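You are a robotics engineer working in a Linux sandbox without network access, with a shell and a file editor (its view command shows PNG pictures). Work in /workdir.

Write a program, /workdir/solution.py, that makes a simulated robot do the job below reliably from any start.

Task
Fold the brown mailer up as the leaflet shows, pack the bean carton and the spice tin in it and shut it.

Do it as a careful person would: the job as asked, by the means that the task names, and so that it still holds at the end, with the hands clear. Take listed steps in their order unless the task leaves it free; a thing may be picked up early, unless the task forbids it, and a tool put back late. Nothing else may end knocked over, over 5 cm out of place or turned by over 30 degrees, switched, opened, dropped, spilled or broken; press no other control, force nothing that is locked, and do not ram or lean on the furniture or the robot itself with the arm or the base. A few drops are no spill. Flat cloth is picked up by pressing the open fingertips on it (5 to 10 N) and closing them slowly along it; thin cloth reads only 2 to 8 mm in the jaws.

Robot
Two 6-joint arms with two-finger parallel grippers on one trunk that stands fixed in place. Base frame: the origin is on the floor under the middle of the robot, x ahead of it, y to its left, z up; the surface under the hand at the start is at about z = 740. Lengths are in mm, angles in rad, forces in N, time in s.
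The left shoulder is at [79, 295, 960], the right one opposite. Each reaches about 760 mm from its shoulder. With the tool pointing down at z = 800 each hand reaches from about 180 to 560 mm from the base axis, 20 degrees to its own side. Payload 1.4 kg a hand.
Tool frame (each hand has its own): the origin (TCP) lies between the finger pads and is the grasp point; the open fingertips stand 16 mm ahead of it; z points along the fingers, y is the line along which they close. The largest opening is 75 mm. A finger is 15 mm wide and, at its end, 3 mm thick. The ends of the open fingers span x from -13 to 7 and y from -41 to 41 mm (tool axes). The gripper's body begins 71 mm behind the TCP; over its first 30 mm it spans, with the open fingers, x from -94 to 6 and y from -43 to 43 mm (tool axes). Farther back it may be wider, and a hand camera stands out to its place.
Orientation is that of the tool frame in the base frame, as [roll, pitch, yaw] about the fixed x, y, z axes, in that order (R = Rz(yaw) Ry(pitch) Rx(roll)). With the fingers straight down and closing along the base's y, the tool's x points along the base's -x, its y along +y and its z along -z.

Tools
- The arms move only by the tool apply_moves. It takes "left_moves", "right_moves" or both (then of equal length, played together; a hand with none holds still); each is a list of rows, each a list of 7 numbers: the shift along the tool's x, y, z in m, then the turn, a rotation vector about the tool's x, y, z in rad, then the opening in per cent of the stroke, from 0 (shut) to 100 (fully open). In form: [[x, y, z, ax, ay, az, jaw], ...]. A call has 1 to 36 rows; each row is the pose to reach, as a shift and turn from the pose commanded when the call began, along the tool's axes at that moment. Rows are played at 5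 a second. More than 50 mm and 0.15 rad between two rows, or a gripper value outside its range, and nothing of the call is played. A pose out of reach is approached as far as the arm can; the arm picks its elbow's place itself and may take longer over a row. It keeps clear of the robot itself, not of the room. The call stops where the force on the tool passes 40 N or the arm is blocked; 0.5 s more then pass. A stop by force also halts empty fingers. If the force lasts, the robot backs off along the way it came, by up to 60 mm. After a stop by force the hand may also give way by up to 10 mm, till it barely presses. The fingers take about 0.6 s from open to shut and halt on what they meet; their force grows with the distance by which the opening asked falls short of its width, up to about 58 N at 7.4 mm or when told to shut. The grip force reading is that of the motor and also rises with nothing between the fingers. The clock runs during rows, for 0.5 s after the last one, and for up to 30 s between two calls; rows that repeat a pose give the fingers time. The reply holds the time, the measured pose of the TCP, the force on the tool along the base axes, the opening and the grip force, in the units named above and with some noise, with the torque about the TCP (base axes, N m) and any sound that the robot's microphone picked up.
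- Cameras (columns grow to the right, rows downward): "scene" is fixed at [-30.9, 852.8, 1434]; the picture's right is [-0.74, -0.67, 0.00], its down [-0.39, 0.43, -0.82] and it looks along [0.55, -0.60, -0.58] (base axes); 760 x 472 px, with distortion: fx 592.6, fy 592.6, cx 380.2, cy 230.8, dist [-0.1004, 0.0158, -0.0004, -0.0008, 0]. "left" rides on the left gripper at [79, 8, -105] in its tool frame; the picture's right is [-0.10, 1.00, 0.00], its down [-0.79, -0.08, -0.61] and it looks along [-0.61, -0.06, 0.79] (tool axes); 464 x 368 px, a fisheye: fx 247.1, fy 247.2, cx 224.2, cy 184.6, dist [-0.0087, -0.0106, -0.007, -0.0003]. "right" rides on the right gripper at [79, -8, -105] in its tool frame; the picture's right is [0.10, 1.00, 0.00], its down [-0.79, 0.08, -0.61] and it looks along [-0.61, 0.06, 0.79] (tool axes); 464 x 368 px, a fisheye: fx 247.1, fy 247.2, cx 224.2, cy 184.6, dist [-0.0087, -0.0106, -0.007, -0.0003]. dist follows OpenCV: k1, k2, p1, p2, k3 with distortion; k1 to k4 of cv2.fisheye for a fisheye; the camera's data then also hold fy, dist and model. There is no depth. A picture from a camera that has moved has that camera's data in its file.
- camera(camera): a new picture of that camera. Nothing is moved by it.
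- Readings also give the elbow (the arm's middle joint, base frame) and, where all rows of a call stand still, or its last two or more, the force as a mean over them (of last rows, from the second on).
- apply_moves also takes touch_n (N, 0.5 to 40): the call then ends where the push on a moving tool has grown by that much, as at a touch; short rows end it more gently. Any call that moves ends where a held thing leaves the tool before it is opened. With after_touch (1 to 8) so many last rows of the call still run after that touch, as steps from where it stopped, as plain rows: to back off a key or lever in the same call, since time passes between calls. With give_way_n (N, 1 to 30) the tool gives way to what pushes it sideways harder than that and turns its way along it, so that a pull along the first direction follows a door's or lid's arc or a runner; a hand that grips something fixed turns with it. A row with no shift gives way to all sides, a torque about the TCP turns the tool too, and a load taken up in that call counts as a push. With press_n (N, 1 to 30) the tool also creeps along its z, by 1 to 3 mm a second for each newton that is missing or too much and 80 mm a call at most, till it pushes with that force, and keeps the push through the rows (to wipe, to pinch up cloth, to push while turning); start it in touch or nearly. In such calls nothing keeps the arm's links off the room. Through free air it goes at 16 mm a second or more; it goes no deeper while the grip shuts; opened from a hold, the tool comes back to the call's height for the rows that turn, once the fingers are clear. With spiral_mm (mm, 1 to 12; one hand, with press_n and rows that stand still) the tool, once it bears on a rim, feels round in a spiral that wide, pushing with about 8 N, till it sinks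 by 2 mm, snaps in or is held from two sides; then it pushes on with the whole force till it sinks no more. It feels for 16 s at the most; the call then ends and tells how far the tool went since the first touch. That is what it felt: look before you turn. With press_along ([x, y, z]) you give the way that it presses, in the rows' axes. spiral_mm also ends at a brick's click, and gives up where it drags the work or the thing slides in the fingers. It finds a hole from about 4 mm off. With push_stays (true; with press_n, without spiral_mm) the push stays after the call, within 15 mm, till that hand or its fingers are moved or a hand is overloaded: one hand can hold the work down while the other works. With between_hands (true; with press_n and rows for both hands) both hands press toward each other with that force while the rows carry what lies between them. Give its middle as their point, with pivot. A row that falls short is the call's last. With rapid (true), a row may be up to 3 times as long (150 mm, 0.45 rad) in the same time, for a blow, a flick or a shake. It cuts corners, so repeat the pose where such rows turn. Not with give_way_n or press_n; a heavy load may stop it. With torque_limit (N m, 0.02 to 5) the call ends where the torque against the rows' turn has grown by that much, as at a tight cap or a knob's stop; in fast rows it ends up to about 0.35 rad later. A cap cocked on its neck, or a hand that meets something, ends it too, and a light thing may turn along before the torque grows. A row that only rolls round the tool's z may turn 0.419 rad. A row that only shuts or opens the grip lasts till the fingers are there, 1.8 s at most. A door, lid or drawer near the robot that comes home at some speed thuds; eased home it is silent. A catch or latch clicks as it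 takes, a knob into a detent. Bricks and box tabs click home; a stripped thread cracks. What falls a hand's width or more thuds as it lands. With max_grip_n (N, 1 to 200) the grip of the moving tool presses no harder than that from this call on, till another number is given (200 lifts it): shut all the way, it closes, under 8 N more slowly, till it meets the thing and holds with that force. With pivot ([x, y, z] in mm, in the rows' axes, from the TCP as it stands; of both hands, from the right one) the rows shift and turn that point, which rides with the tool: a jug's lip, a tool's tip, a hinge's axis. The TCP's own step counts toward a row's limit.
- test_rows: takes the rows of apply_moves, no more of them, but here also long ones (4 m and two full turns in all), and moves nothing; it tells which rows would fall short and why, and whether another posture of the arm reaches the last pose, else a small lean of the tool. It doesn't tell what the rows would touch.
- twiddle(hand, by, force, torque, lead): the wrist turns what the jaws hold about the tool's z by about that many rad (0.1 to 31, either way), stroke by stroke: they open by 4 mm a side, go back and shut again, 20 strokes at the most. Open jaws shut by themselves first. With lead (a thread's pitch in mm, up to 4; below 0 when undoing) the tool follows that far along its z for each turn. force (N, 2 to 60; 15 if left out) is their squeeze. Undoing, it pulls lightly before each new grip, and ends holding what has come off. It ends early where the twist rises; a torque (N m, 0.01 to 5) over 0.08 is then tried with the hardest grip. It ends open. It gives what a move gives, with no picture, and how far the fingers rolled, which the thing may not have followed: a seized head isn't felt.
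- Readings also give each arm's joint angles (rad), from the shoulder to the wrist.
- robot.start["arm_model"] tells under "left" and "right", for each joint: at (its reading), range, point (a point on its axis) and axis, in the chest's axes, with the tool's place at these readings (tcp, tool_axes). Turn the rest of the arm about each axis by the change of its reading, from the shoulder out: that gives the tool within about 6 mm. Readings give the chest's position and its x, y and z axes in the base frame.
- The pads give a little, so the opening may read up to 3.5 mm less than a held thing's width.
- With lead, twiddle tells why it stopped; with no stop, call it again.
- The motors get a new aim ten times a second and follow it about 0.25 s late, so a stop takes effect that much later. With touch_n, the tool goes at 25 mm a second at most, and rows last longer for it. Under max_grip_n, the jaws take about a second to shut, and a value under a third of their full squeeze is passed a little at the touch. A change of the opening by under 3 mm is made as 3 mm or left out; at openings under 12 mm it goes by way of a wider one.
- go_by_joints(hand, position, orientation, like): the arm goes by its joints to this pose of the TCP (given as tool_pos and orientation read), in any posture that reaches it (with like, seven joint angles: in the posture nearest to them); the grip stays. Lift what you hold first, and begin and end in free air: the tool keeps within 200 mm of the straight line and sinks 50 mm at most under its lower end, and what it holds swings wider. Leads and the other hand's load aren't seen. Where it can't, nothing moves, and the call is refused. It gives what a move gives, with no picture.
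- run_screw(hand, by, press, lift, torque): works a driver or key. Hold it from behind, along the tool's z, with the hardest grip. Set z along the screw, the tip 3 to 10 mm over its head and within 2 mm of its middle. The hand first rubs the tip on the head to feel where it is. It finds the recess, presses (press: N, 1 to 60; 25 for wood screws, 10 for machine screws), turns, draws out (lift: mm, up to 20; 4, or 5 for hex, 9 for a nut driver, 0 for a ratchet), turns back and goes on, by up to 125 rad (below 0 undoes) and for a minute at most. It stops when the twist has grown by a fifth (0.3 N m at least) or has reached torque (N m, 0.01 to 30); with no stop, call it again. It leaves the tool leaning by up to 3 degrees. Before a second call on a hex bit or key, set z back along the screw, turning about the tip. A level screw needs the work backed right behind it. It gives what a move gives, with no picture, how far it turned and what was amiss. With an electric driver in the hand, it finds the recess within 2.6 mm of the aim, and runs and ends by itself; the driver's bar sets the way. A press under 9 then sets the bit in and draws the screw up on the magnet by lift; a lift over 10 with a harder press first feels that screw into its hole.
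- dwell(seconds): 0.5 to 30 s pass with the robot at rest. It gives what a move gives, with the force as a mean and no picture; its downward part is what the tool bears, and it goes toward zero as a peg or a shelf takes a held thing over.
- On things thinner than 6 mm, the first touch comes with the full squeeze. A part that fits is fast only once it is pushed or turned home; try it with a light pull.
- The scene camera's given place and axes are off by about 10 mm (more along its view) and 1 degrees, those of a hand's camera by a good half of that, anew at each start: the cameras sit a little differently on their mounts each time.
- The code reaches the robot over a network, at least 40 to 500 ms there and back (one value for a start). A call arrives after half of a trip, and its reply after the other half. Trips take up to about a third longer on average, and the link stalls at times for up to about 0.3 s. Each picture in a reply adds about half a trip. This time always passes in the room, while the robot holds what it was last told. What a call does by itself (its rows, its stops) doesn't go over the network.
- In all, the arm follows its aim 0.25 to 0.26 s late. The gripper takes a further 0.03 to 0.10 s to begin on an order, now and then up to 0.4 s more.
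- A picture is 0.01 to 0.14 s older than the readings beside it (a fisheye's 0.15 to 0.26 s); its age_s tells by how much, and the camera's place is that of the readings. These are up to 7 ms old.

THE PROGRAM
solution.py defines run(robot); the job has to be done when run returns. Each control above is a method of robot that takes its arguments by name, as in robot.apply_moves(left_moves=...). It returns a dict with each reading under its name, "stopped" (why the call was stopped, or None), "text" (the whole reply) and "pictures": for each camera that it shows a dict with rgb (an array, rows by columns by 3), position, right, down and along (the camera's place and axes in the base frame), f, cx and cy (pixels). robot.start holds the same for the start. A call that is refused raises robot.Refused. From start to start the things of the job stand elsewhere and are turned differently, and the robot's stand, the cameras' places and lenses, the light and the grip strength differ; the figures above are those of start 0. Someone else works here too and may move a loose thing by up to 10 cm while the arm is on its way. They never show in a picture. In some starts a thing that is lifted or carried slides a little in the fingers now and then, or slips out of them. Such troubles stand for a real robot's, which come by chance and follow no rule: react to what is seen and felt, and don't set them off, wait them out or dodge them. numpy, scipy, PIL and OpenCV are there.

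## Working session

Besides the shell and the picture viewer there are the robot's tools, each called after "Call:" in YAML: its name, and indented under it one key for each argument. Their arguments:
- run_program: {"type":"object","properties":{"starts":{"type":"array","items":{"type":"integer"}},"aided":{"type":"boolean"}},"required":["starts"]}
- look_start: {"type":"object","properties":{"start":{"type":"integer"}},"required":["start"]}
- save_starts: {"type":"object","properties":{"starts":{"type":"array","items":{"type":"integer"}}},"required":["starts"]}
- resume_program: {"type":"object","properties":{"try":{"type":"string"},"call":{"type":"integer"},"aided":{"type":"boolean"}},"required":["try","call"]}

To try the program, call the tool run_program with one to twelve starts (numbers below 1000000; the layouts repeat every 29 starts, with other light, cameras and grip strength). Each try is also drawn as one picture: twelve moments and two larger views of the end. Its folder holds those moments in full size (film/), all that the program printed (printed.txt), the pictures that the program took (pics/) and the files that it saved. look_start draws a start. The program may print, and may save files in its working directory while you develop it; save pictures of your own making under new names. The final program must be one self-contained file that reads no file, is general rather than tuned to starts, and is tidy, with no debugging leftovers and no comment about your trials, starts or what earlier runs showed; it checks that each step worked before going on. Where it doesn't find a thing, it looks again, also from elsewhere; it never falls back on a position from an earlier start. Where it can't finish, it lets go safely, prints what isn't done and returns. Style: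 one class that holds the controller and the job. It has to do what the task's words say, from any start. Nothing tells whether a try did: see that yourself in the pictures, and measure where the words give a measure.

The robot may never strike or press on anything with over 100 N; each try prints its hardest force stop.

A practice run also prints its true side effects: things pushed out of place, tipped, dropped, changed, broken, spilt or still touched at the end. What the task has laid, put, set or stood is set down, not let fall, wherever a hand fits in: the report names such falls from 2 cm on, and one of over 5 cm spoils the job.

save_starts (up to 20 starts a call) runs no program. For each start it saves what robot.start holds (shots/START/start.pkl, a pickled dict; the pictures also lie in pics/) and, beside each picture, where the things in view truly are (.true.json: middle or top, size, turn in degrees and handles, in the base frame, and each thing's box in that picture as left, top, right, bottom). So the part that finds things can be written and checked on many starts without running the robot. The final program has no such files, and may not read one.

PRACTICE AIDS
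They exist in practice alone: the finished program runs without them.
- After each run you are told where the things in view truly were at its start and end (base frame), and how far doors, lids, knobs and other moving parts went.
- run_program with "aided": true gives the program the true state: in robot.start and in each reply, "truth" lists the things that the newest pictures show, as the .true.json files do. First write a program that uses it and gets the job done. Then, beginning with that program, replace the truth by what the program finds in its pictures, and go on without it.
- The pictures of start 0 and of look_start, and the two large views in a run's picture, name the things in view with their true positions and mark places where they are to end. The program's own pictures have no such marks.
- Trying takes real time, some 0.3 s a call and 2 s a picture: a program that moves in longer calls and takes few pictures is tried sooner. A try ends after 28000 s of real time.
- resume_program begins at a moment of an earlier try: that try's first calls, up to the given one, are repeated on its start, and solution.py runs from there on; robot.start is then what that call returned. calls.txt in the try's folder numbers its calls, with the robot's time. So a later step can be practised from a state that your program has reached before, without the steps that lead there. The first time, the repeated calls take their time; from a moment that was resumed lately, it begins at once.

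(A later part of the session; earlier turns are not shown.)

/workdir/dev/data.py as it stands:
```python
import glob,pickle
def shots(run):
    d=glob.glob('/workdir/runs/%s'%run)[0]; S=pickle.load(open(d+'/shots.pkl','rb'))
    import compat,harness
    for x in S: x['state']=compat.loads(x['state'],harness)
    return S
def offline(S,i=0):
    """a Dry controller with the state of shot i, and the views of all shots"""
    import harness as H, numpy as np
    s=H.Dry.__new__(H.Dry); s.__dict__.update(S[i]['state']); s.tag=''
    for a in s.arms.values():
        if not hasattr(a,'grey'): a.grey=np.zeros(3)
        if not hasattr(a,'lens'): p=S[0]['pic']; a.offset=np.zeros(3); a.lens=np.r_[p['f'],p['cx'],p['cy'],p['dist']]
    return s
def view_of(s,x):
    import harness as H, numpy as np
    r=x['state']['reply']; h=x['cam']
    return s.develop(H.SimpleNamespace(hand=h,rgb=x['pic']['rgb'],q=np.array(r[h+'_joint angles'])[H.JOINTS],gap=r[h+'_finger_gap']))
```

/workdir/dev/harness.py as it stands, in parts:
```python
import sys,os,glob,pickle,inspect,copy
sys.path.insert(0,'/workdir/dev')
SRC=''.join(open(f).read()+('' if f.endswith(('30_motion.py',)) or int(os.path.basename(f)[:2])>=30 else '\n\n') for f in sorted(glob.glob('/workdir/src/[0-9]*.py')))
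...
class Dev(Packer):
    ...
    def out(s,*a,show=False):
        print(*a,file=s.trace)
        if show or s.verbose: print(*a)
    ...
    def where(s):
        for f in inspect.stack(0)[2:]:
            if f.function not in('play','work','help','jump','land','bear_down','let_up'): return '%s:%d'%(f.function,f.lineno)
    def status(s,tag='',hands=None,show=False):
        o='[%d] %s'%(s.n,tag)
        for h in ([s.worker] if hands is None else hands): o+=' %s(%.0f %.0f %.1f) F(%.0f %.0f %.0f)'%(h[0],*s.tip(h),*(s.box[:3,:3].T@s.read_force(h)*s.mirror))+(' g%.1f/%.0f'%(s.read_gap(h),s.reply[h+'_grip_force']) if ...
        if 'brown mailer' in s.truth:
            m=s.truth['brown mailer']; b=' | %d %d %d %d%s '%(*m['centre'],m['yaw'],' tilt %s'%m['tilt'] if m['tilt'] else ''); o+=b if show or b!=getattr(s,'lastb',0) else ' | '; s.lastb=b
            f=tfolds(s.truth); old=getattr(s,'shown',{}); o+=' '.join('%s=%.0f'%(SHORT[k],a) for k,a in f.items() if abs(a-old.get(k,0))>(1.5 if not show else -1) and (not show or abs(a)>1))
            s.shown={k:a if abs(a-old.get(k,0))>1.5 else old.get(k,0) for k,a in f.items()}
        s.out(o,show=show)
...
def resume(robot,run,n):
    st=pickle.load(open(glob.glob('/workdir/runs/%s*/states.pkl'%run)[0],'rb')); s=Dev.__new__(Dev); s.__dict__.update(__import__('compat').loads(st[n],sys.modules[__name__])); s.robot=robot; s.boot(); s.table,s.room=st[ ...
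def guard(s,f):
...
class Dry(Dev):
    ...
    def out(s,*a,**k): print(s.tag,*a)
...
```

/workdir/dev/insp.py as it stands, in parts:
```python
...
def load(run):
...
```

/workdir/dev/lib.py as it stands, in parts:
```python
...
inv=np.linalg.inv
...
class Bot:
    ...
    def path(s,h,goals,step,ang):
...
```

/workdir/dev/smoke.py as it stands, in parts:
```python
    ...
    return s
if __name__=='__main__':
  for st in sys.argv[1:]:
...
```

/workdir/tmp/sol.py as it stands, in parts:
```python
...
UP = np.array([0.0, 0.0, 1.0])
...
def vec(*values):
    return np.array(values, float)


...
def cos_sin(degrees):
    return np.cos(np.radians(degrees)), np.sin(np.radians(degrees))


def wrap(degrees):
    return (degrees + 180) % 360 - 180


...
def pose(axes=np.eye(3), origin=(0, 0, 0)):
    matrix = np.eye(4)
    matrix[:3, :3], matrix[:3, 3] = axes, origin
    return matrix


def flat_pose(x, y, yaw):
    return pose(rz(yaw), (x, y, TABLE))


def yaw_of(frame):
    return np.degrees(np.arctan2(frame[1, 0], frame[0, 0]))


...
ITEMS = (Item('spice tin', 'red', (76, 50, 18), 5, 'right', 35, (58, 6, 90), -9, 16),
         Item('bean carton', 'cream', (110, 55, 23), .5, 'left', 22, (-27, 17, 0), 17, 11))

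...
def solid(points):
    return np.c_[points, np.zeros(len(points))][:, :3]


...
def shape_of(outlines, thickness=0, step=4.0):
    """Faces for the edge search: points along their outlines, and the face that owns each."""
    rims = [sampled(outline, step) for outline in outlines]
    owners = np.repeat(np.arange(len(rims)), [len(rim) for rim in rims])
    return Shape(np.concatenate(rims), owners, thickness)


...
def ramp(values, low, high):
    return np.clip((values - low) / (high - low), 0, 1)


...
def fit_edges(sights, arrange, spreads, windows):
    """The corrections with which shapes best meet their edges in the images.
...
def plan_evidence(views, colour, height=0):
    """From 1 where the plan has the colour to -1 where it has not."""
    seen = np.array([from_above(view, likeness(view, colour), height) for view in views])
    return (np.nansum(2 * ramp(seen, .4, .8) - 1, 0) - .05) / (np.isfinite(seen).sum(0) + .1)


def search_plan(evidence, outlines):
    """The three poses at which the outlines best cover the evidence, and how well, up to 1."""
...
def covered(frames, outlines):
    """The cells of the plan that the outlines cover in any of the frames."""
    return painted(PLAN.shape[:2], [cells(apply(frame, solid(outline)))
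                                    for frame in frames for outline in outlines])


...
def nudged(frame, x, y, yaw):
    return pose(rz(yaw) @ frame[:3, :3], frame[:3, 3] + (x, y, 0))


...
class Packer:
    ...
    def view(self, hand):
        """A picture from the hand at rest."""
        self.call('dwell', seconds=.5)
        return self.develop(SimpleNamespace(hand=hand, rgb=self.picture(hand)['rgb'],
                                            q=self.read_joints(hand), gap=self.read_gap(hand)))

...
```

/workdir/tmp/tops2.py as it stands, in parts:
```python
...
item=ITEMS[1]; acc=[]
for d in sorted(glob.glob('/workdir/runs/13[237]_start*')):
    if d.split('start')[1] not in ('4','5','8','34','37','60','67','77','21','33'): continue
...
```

View /workdir/tmp/m.png

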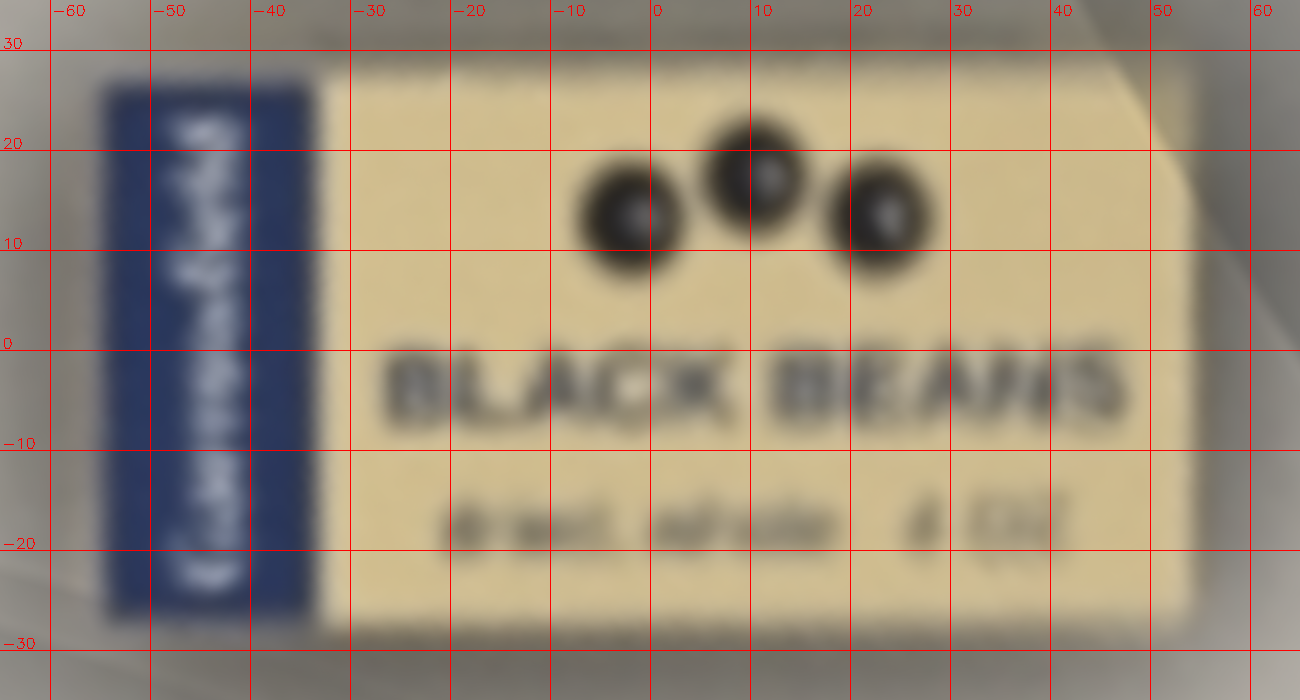

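```bash
cd /workdir; cat > tmp/ink.py <<'E'
import sys,os,glob; sys.path.insert(0,'/workdir/dev'); os.chdir('/workdir/tmp')
from harness import *
import harness as H
from data import *
from multiprocessing import Pool
item=ITEMS[1]
BAND=np.array([(-55,-27.3),(-33.5,-27.3),(-33.5,27.3),(-55,27.3)])
BEANS=[vec(x,y)+5.6*np.transpose(cos_sin(np.arange(0,360,30))) for x,y in ((-2,13),(10.5,17.3),(23,13))]
PRINT=shape_of([solid(o)+23*UP for o in [BAND,*BEANS]],step=2.5)
old=H.likeness
def like(view,colour):
    if colour not in('ink','blue'): return old(view,colour)
    warm,red,light=view.tones
    blue=ramp(warm,-.08,-.4)
    spots=ramp(cv2.morphologyEx(np.float32(light),cv2.MORPH_BLACKHAT,np.ones((27,27))),.2,.75)
    share=blue if colour=='blue' else np.maximum(blue,spots)
    return np.where(view.hidden|(light<2.8),np.nan,share)
H.likeness=like
def cands(views,area):
    ev=np.where(area,plan_evidence(views,'ink',23),-1); sights=[(like(v,'ink'),PRINT) for v in views]; out=[]
    bl=plan_evidence(views,'blue',23)
    for place,score in search_plan(ev,[BAND,*BEANS]):
        ch,ag=fit_edges(sights,lambda c:[(v.lens,[inv(v.camera)@nudged(place,*c)]) for v in views],vec(10,10,10),(8,5,3,3))
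        P=nudged(place,*ch); out.append((P,score,ag,bl[covered([P],[BAND])>0].mean()))
    return out
def one(d):
    S=shots(os.path.basename(d)); s=offline(S,20); table,room=pickle.load(open(d+'/states.pkl','rb'))['maps']; area=room>-130; o=d[-11:]+'\n'
    def rep(tag,views,t):
        P=s.toff@flat_pose(*t['centre'][:2],t['yaw']); o='  '+tag
        for C,sc,ag,bl in cands(views,area):
            e=(inv(P)@C)[:2,3]; o+=' | %s %.2f %.2f %.2f'%('(%.0f %.0f %.0f)'%(*e,wrap(yaw_of(C)-yaw_of(P))) if norm(e)<30 else 'X',sc,ag,bl)
        return o+'\n'
    V=[view_of(s,x) for x in S[:18]]; t=S[17]['truth']['bean carton']
    o+=rep('all',V,t); o+=rep('few',[V[0],V[1],V[8]],t)
    for x in S[18:]:
        st=x['state']; 
        if x['cam']=='left' and 'track' not in x:
            r=st['reply']; t=x['truth']['bean carton']
            if norm(vec(*r['left_tool_pos'])-vec(*t['centre'])-(0,0,65))<45 and r['left_finger_gap']>70: o+=rep('above%d'%x['n'],[view_of(s,x)],t)
    return o
if __name__=='__main__':
    for o in Pool(6).imap(one,sorted(glob.glob('/workdir/runs/13[237]_start*'))): print(o,end='')
E
nproc; time OMP_NUM_THREADS=1 python3 tmp/ink.py
```

```text
2
/132_start1
  all | X 0.48 0.21 -0.96 | X 0.48 0.17 -0.96 | X 0.46 0.27 -0.95
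  few | (-1 1 -0) 0.56 0.77 0.13 | X 0.55 0.21 -0.95 | X 0.50 0.18 -0.95
  above61 | X 0.50 0.57 -0.94 | X 0.50 0.23 -0.94 | (1 0 0) 0.49 0.69 0.17
132_start17
  all | X 0.53 0.23 -0.95 | X 0.53 0.11 -0.95 | X 0.40 0.23 -0.99
  few | X 0.46 0.14 -0.95 | X 0.45 0.28 -0.95 | X 0.45 0.29 -0.96
  above82 | X 0.53 0.22 -0.95 | X 0.51 0.24 -0.95 | X 0.51 0.21 -0.95
  above669 | X 0.48 0.23 -0.95 | X 0.48 0.23 -0.95 | X 0.47 0.19 -0.95
132_start21
  all | (1 1 -0) 0.48 0.74 -0.01 | X 0.45 0.27 -0.98 | X 0.44 0.19 -0.95
  few | (-0 1 -0) 0.56 0.87 0.09 | X 0.50 0.29 -0.95 | X 0.47 0.20 -0.95
  above82 | (2 1 1) 0.56 0.84 0.22 | X 0.45 0.19 -0.95 | X 0.44 0.34 0.15
/132_start4
  all | (2 -2 -0) 0.54 0.83 0.04 | X 0.49 0.31 -0.95 | X 0.44 0.24 -0.96
  few | (2 -1 -0) 0.54 0.90 0.16 | X 0.46 0.27 -0.96 | X 0.45 0.25 -0.96
  above679 | (1 -2 -0) 0.58 0.86 0.39 | X 0.49 0.50 -0.95 | X 0.49 0.45 -0.95
  above708 | (1 -2 0) 0.54 0.83 0.29 | X 0.49 0.51 -0.95 | X 0.46 0.22 -0.95
  above737 | (1 -2 0) 0.55 0.85 0.36 | X 0.51 0.50 -0.95 | X 0.44 0.27 -0.95
/132_start5
  all | (3 4 1) 0.46 0.85 0.20 | X 0.46 0.23 -0.95 | X 0.44 0.39 0.20
  few | X 0.56 0.45 -0.95 | (1 4 1) 0.53 0.91 0.18 | X 0.51 0.22 -0.97
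  above732 | (4 4 1) 0.57 0.88 0.35 | X 0.51 0.20 -0.95 | X 0.46 0.70 0.27
  above749 | X 0.51 0.20 -0.95 | (2 4 1) 0.49 0.84 0.14 | X 0.48 0.40 -0.95
  above778 | X 0.53 0.12 -0.95 | X 0.51 0.51 -0.95 | (1 3 0) 0.49 0.75 -0.03
  above807 | X 0.54 0.23 -0.95 | (2 3 0) 0.53 0.82 0.06 | X 0.51 0.24 -0.95
/132_start8
  all | X 0.46 0.29 -0.96 | X 0.45 0.17 -0.99 | X 0.44 0.27 -0.96
  few | (1 2 1) 0.51 0.87 0.11 | X 0.50 0.20 -0.95 | X 0.50 0.19 -0.95
  above76 | (2 4 1) 0.52 0.77 0.03 | X 0.39 0.23 -0.95 | X 0.39 0.23 -0.95
  above664 | (-2 2 1) 0.52 0.84 0.22 | X 0.49 0.21 -0.91 | X 0.48 0.23 -0.95
  above693 | (-2 4 0) 0.52 0.78 0.22 | X 0.47 0.35 -0.95 | X 0.45 0.24 -0.94
  above722 | (-3 3 1) 0.52 0.79 0.21 | X 0.48 0.36 -0.95 | X 0.45 0.25 -0.89
133_start30
  all | X 0.51 0.16 -0.97 | X 0.50 0.28 -0.97 | X 0.44 0.31 -0.99
  few | X 0.49 0.26 -0.98 | X 0.48 0.17 -0.98 | X 0.45 0.18 -0.95
  above61 | (0 1 -0) 0.53 0.53 0.17 | X 0.47 0.16 -0.94 | X 0.44 0.15 -0.92
  above111 | X 0.51 0.20 -0.95 | X 0.49 0.23 -0.95 | X 0.47 0.38 -0.95
  above780 | X 0.55 0.43 -0.94 | X 0.54 0.14 -0.92 | X 0.51 0.19 -0.95
133_start33
  all | X 0.47 0.17 -0.96 | X 0.45 0.22 -0.96 | (0 -3 1) 0.44 0.73 -0.12
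  few | X 0.52 0.24 -0.95 | X 0.49 0.26 -0.95 | (1 -1 0) 0.49 0.80 0.14
  above670 | (-0 -3 0) 0.56 0.81 0.14 | X 0.47 0.47 -0.95 | X 0.43 0.74 0.07
133_start34
  all | (3 4 1) 0.59 0.89 0.27 | X 0.49 0.43 0.27 | X 0.46 0.24 -0.95
  few | (2 4 1) 0.62 0.96 0.19 | X 0.57 0.43 -0.95 | X 0.51 0.23 -0.98
  above715 | (5 5 1) 0.57 0.92 0.24 | X 0.46 0.68 0.23 | X 0.33 0.30 -0.68
  above734 | X 0.53 0.18 -0.95 | X 0.51 0.28 -0.95 | X 0.51 0.47 -0.95
133_start36
  all | X 0.51 0.24 -0.95 | X 0.50 0.19 -0.96 | X 0.49 0.25 -0.95
  few | X 0.56 0.32 -0.95 | (-2 -0 0) 0.52 0.70 0.18 | X 0.51 0.24 -0.95
  above83 | (-1 -1 1) 0.52 0.64 0.09 | X 0.46 0.19 -0.95 | X 0.44 0.19 -0.95
  above732 | (-2 1 -1) 0.52 0.65 0.10 | X 0.48 0.24 -0.95 | X 0.46 0.28 -0.95
133_start37
  all | X 0.41 0.13 -0.95 | X 0.40 0.17 -0.95 | X 0.37 0.18 -0.99
  few | (1 2 1) 0.51 0.82 0.20 | X 0.49 0.21 -0.95 | X 0.49 0.19 -0.95
  above79 | X 0.55 0.19 -0.95 | X 0.54 0.38 -0.95 | (2 5 1) 0.50 0.81 0.04
  above684 | (-2 4 0) 0.54 0.83 0.21 | X 0.47 0.23 -0.95 | X 0.45 0.23 -0.95
133_start41
  all | X 0.52 0.18 -0.96 | X 0.51 0.21 -0.96 | X 0.48 0.42 -0.96
  few | X 0.48 0.09 -0.95 | X 0.48 0.43 -0.96 | X 0.48 0.37 -0.95
  above88 | (-1 -1 1) 0.52 0.63 0.29 | X 0.50 0.36 -0.95 | X 0.49 0.20 -0.95
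  above913 | (-3 0 1) 0.57 0.61 0.20 | X 0.47 0.23 -0.95 | X 0.47 0.23 -0.95
133_start42
  all | X 0.49 0.37 -0.97 | X 0.49 0.37 -0.97 | (3 -2 -0) 0.47 0.70 -0.05
  few | (3 -2 -0) 0.61 0.86 0.34 | X 0.54 0.27 -0.95 | X 0.52 0.28 -0.95
  above87 | (3 -3 1) 0.53 0.75 0.29 | X 0.46 0.62 0.29 | X 0.46 0.12 -0.95
  above733 | (1 4 0) 0.50 0.42 0.20 | X 0.49 0.18 -0.95 | X 0.48 0.22 -0.95
133_start43
  all | X 0.49 0.14 -0.95 | X 0.48 0.15 -0.95 | X 0.44 0.24 -0.99
  few | (4 1 0) 0.51 0.81 0.07 | X 0.44 0.21 -0.96 | X 0.42 0.11 -0.95
  above81 | (4 -0 0) 0.49 0.66 0.02 | X 0.41 0.23 -0.87 | X 0.39 0.35 0.02
  above688 | X 0.47 0.20 -0.95 | (7 -3 1) 0.46 0.59 -0.03 | X 0.45 0.26 -0.95
133_start50
  all | X 0.49 0.18 -0.96 | X 0.48 0.32 -0.95 | X 0.45 0.21 -0.95
  few | X 0.56 0.20 -0.98 | X 0.54 0.24 -0.98 | X 0.52 0.20 -0.95
133_start51
  all | X 0.49 0.17 -0.96 | X 0.49 0.18 -0.96 | X 0.44 0.23 -0.95
  few | X 0.46 0.23 -0.97 | X 0.46 0.19 -0.95 | X 0.45 0.16 -0.95
  above82 | X 0.57 0.21 -0.95 | X 0.55 0.39 -0.95 | X 0.53 0.19 -0.95
  above694 | X 0.51 0.15 -0.95 | (4 -5 -0) 0.50 0.68 -0.09 | X 0.49 0.15 -0.95
133_start54
  all | X 0.47 0.18 -0.99 | (-2 1 -0) 0.46 0.55 0.18 | X 0.44 0.36 0.18
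  few | (-2 1 -0) 0.52 0.62 0.22 | X 0.48 0.31 -0.97 | X 0.48 0.33 0.22
  above96 | X 0.47 0.19 -0.95 | (-1 3 0) 0.44 0.38 0.23 | X 0.42 0.63 0.23
  above660 | (-2 2 0) 0.57 0.80 0.23 | X 0.45 0.08 -0.95 | X 0.44 0.49 0.23
133_start56
  all | X 0.66 0.22 -0.96 | X 0.51 0.19 -0.96 | X 0.50 0.29 -0.96
  few | (2 -2 1) 0.53 0.74 0.03 | X 0.53 0.16 -0.95 | X 0.53 0.25 -0.95
  above61 | X 0.53 0.19 -0.95 | X 0.52 0.45 -0.95 | X 0.49 0.43 -0.92
  above699 | (7 -2 1) 0.48 0.66 -0.13 | X 0.36 0.20 -0.07 | X 0.36 0.23 0.01
137_start58
  all | X 0.40 0.17 -0.99 | X 0.39 0.27 -0.96 | X 0.36 0.20 -0.99
  few | X 0.47 0.21 -0.97 | X 0.47 0.25 -0.95 | X 0.46 0.19 -0.96
  above82 | (2 -2 0) 0.57 0.85 0.28 | X 0.47 0.26 -0.95 | X 0.44 0.61 -0.95
  above779 | (2 -2 -0) 0.54 0.84 0.15 | X 0.50 0.35 -0.95 | X 0.46 0.23 -0.95
137_start60
  all | X 0.66 0.34 -0.95 | (-0 2 -0) 0.59 0.81 0.26 | X 0.53 0.22 -0.96
  few | (1 1 0) 0.61 0.85 0.29 | X 0.51 0.24 -0.95 | X 0.49 0.21 -0.95
  above81 | (1 1 1) 0.57 0.76 0.23 | X 0.45 0.71 0.28 | X 0.41 0.20 -0.87
  above740 | (2 1 0) 0.53 0.57 0.36 | X 0.49 0.18 -0.95 | X 0.46 0.16 -0.95
  above754 | (2 1 -1) 0.54 0.62 0.29 | X 0.50 0.20 -0.93 | X 0.47 0.44 -0.93
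137_start61
  all | X 0.46 0.20 -0.95 | X 0.44 0.21 -0.96 | X 0.44 0.17 -0.96
  few | X 0.53 0.35 -0.95 | X 0.48 0.56 -0.95 | X 0.46 0.17 -0.95
  above83 | X 0.59 0.21 -0.95 | X 0.56 0.44 -0.95 | (2 1 1) 0.44 0.57 0.07
137_start64
  all | (-1 1 0) 0.54 0.88 0.02 | X 0.50 0.18 -0.95 | X 0.48 0.24 -0.96
  few | (-0 2 1) 0.62 0.95 0.32 | X 0.52 0.47 0.32 | X 0.50 0.18 -0.95
  above81 | (2 2 1) 0.51 0.78 0.08 | X 0.47 0.53 -0.95 | X 0.46 0.45 -0.95
  above816 | (-3 2 0) 0.55 0.77 0.14 | X 0.51 0.17 -0.95 | X 0.51 0.24 -0.92
137_start67
  all | (2 -2 0) 0.54 0.88 0.16 | X 0.54 0.24 -0.95 | X 0.45 0.48 0.08
  few | (2 -2 1) 0.59 0.88 0.20 | X 0.48 0.45 0.26 | X 0.46 0.16 -0.95
  above80 | X 0.49 0.30 -0.95 | X 0.46 0.40 -0.95 | X 0.45 0.32 -0.95
  above763 | X 0.45 0.22 -0.95 | X 0.45 0.25 -0.95 | X 0.44 0.23 -0.95
137_start68
  all | X 0.53 0.29 -0.96 | X 0.53 0.27 -0.96 | X 0.38 0.20 -0.96
  few | X 0.51 0.39 -0.97 | X 0.49 0.31 -0.97 | X 0.46 0.29 -0.96
  above85 | (-0 2 0) 0.47 0.75 0.27 | X 0.43 0.80 0.27 | X 0.41 0.22 -0.95
  above753 | (-2 1 0) 0.56 0.85 0.16 | X 0.54 0.63 -0.95 | X 0.51 0.22 -0.95
137_start69
  all | X 0.56 0.20 -0.95 | X 0.55 0.21 -0.95 | X 0.50 0.21 -0.95
  few | X 0.48 0.20 -0.95 | X 0.46 0.33 -0.95 | X 0.43 0.47 -0.95
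  above82 | X 0.48 0.18 -0.95 | X 0.36 0.32 -0.95 | (7 -4 1) 0.25 0.48 -0.60
  above729 | X 0.52 0.20 -0.95 | X 0.41 0.23 -0.95 | X 0.38 0.27 -0.86
137_start73
  all | X 0.52 0.28 -0.95 | X 0.51 0.22 -0.95 | (0 1 -0) 0.50 0.78 0.13
  few | X 0.55 0.26 -0.95 | X 0.55 0.28 -0.95 | (0 0 -0) 0.48 0.71 0.10
  above81 | (-1 0 -0) 0.55 0.81 0.24 | X 0.47 0.05 -0.95 | X 0.45 0.22 -0.95
  above793 | (-2 -0 0) 0.53 0.91 0.35 | X 0.46 0.19 -0.95 | X 0.46 0.39 -0.95
137_start74
  all | X 0.58 0.25 -0.95 | X 0.53 0.20 -0.95 | X 0.50 0.41 -0.96
  few | (2 -3 1) 0.53 0.85 0.09 | X 0.53 0.38 -0.95 | X 0.48 0.39 -0.97
  above83 | X 0.41 0.19 -0.95 | X 0.40 0.24 -0.95 | X 0.39 0.16 -0.95
  above734 | (7 -2 1) 0.53 0.60 0.11 | X 0.47 0.43 -0.95 | X 0.46 0.18 -0.95
137_start76
  all | X 0.50 0.13 -0.96 | X 0.50 0.23 -0.96 | X 0.42 0.21 -0.96
  few | (-1 0 0) 0.57 0.83 0.18 | X 0.51 0.20 -0.95 | X 0.49 0.21 -0.95
  above82 | (-1 -1 0) 0.53 0.55 0.20 | X 0.42 0.23 -0.92 | X 0.41 0.68 0.20
  above779 | X 0.53 0.16 -0.95 | X 0.53 0.21 -0.95 | (2 -1 1) 0.50 0.81 0.10
137_start77
  all | (1 -1 -0) 0.51 0.80 0.16 | X 0.42 0.34 0.10 | X 0.41 0.18 -0.96
  few | (0 -2 -0) 0.61 0.85 0.36 | X 0.56 0.29 -0.98 | X 0.54 0.35 -0.95
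  above82 | (0 -3 -0) 0.62 0.93 0.27 | X 0.54 0.22 -0.95 | X 0.51 0.33 -0.95
  above691 | (-1 -2 -0) 0.51 0.81 0.09 | X 0.50 0.19 -0.95 | X 0.49 0.21 -0.95
137_start78
  all | X 0.56 0.21 -0.96 | X 0.52 0.30 -0.96 | X 0.40 0.23 -0.99
  few | (-2 -1 1) 0.53 0.82 0.06 | X 0.49 0.35 -0.97 | X 0.49 0.22 -0.95
  above82 | (-2 1 1) 0.58 0.67 0.22 | X 0.46 0.69 0.23 | X 0.26 0.25 -0.79
  above712 | (0 3 0) 0.53 0.70 0.23 | X 0.53 0.20 -0.95 | X 0.51 0.19 -0.95
real	0m41.356s
user	1m15.646s
sys	0m4.976s
```

```bash
cd /workdir; python3 - <<'E'
import re
s=open('tmp/ink.py').read()
s=s.replace("blue=ramp(warm,-.08,-.4)","blue=ramp(warm,-.05,-.3)")
a=s.index('def cands'); b=s.index('def one')
s=s[:a]+'''def cands(views,area):
    ev=np.where(area,plan_evidence(views,'blue',23),-1); sights=[(like(v,'ink'),PRINT) for v in views]; out=[]
    for (place,score),flip in product(search_plan(ev,[BAND-BAND.mean(0)]),(0,180)):
        if score<.15: continue
        place=nudged(place,0,0,flip)@pose(origin=(44.2,0,0))
        ch,ag=fit_edges(sights,lambda c:[(v.lens,[inv(v.camera)@nudged(place,*c)]) for v in views],vec(10,10,10),(10,6,4,3))
        P=nudged(place,*ch); out.append((P,score,ag,0))
    return sorted(out,key=lambda o:-o[1]-o[2])[:2]
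'''+s[b:]
s=s.replace("o+=' | %s %.2f %.2f %.2f'%(","o+=' %s %.2f %.2f'%(").replace("else 'X',sc,ag,bl)","else 'X',sc,ag)").replace("return o+'\\n'","return o+' |'").replace("o=d[-11:]+'\\n'","o=d[-3:]").replace("    return o\nif","    return o+'\\n'\nif").replace("'above%d'","'%d'").replace("o='  '+tag","o=' '+tag").replace('Pool(6)','Pool(2)')
open('tmp/ink.py','w').write(s)
E
time OMP_NUM_THREADS=1 python3 tmp/ink.py | sed 's/0\././g'
```

```text
rt1 all (-1 0 0) .59 .80 X .59 .43 | few (-1 1 -0) .67 .78 X .67 .44 | 61 (1 0 0) .61 .83 X .61 .27 |
t17 all (1 -2 1) .37 .57 X .37 .33 | few (3 -3 1) .54 .69 X .54 .42 | 82 (4 0 0) .58 .76 X .58 .31 | 669 (7 0 0) .60 .60 X .60 .35 |
t21 all (1 1 -0) .64 .76 X .64 .42 | few (-0 1 -0) .73 .83 X .73 .52 | 82 (2 1 0) .68 .82 X .68 .41 |
rt4 all (2 -2 -0) .64 .84 X .64 .54 | few (2 -1 -0) .68 .90 X .68 .51 | 679 (1 -2 -0) .67 .86 (1 -2 -0) .67 .85 | 708 (1 -2 0) .61 .87 X .61 .85 | 737 X .62 .85 (1 -2 0) .62 .83 |
rt5 all (3 4 1) .70 .83 X .70 .37 | few (1 4 1) .75 .91 X .75 .46 | 732 (4 4 1) .73 .92 X .73 .69 | 749 (2 4 1) .61 .82 X .61 .37 | 778 X .61 .35 (2 -7 -12) .61 .18 | 807 (3 3 0) .65 .82 X .65 .36 |
rt8 all (2 3 1) .64 .74 X .64 .34 | few (1 2 1) .70 .86 X .70 .36 | 76 (2 4 1) .64 .81 X .64 .39 | 664 X .61 .95 (-2 2 1) .61 .91 | 693 (-2 4 -0) .60 .86 X .60 .82 | 722 (-3 3 1) .61 .86 X .61 .79 |
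t30 all (-1 0 1) .41 .53 X .41 .32 | few (-1 1 1) .52 .68 X .52 .34 | 61 (0 1 -0) .62 .64 (0 1 -0) .62 .61 | 111 (-2 0 0) .56 .57 X .56 .22 | 780 (-1 -1 -0) .56 .52 X .56 .28 |
t33 all (0 -3 0) .57 .66 X .57 .41 | few (1 -1 0) .65 .78 X .65 .48 | 670 (-0 -3 0) .62 .83 X .62 .76 |
t34 all (3 4 1) .72 .88 X .72 .43 | few (2 4 1) .73 .93 X .73 .51 | 715 (5 5 1) .70 .90 X .70 .66 | 734 (2 4 0) .54 .82 (3 4 -0) .54 .78 |
t36 all (-2 -1 0) .58 .62 X .58 .37 | few (-2 -0 0) .67 .73 X .67 .43 | 83 X .60 .68 (-1 -1 0) .60 .66 | 732 (-2 1 -1) .62 .76 X .62 .68 |
t37 all (2 3 1) .60 .60 X .60 .28 | few (1 2 1) .73 .84 X .73 .33 | 79 (2 5 1) .61 .79 X .61 .38 | 684 (-2 4 0) .64 .84 (-1 4 -0) .64 .83 |
t41 all (-0 -0 0) .48 .58 X .48 .35 | few (-1 -1 0) .55 .73 X .55 .38 | 88 X .64 .69 (-1 -1 1) .64 .64 | 913 (-3 1 0) .64 .62 X .64 .48 |
t42 all (3 -2 -0) .58 .75 X .58 .42 | few (3 -2 -0) .72 .89 X .72 .41 | 87 (3 -2 0) .70 .76 X .70 .68 | 733 X .64 .63 (2 2 -0) .64 .62 |
t43 all (1 1 0) .39 .45 X .39 .32 | few (4 1 0) .59 .79 X .59 .47 | 81 (3 0 0) .62 .75 X .62 .39 | 688 (7 -3 0) .56 .66 X .56 .35 |
t50 all (-0 1 -1) .40 .57 X .40 .27 | few (-1 1 -1) .57 .72 X .57 .44 |
t51 all (1 0 0) .41 .54 X .41 .28 | few (1 -1 0) .61 .84 X .61 .52 | 82 (3 -4 0) .60 .69 X .60 .35 | 694 (4 -5 0) .57 .70 X .57 .35 |
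t54 all (-2 1 -0) .68 .58 X .68 .38 | few (-2 1 -0) .72 .64 X .72 .36 | 96 X .63 .48 (-1 3 1) .63 .37 | 660 (-2 2 0) .63 .83 (-2 2 0) .63 .82 |
t56 all (2 -2 1) .52 .62 X .52 .34 | few (2 -2 1) .67 .71 X .67 .40 | 61 (3 -2 0) .62 .71 X .62 .28 | 699 (7 -2 1) .60 .66 (7 -2 1) .60 .62 |
t58 all (0 1 -0) .42 .64 X .42 .32 | few (1 1 -0) .53 .81 X .53 .45 | 82 (2 -2 -0) .68 .91 X .68 .72 | 779 (2 -2 -0) .65 .84 X .65 .68 |
t60 all (-0 2 -0) .74 .82 X .74 .45 | few (0 1 0) .77 .83 X .77 .39 | 81 (1 1 0) .69 .87 X .69 .76 | 740 (2 1 -0) .66 .72 X .66 .69 | 754 (2 1 -0) .70 .64 X .70 .59 |
t61 all (1 -0 0) .45 .52 X .45 .29 | few (1 -0 0) .45 .57 X .45 .33 | 83 (2 1 0) .57 .66 X .57 .32 |
t64 all (-1 1 0) .62 .88 X .62 .46 | few (-0 2 1) .74 .95 X .74 .48 | 81 (1 2 0) .66 .84 X .66 .39 | 816 X .61 .79 (-3 2 -0) .61 .76 |
t67 all (2 -2 0) .67 .88 X .67 .46 | few (2 -2 0) .74 .90 X .74 .46 | 80 (5 -3 0) .31 .72 X .31 .39 | 763 |
t68 all (-0 0 0) .49 .56 X .49 .35 | few (-1 -0 0) .55 .67 X .55 .39 | 85 X .62 .83 (-0 2 0) .62 .73 | 753 (-2 1 -0) .64 .91 (-2 1 0) .64 .89 |
t69 all (4 -2 0) .36 .49 X .36 .25 | few (5 -1 -0) .43 .55 X .43 .38 | 82 (7 -4 -0) .35 .55 X .35 .21 | 729 |
t73 all (0 1 -0) .70 .77 X .70 .41 | few (0 0 -0) .67 .75 X .67 .44 | 81 (-1 0 -0) .64 .88 X .64 .84 | 793 (-2 -0 0) .68 .88 X .68 .87 |
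t74 all (2 -3 1) .19 .41 X .19 .20 | few (2 -3 1) .65 .81 X .65 .42 | 83 | 734 (7 -1 1) .67 .74 X .67 .37 |
t76 all (1 -0 0) .47 .63 X .47 .37 | few (-1 0 0) .65 .82 X .65 .40 | 82 X .61 .66 (-1 -1 0) .61 .64 | 779 (1 -1 1) .59 .86 (2 -1 -0) .59 .86 |
t77 all (1 -1 -0) .70 .81 X .70 .39 | few (0 -2 -0) .76 .86 X .76 .46 | 82 X .72 .87 (0 -3 -0) .72 .87 | 691 (-1 -2 -0) .57 .91 X .57 .87 |
t78 all (-3 -1 1) .52 .62 X .52 .41 | few (-2 -1 1) .67 .83 X .67 .40 | 82 X .67 .73 (-1 0 1) .67 .64 | 712 (1 3 0) .67 .75 X .67 .56 |
real	0m32.315s
user	1m0.150s
sys	0m2.753s
```

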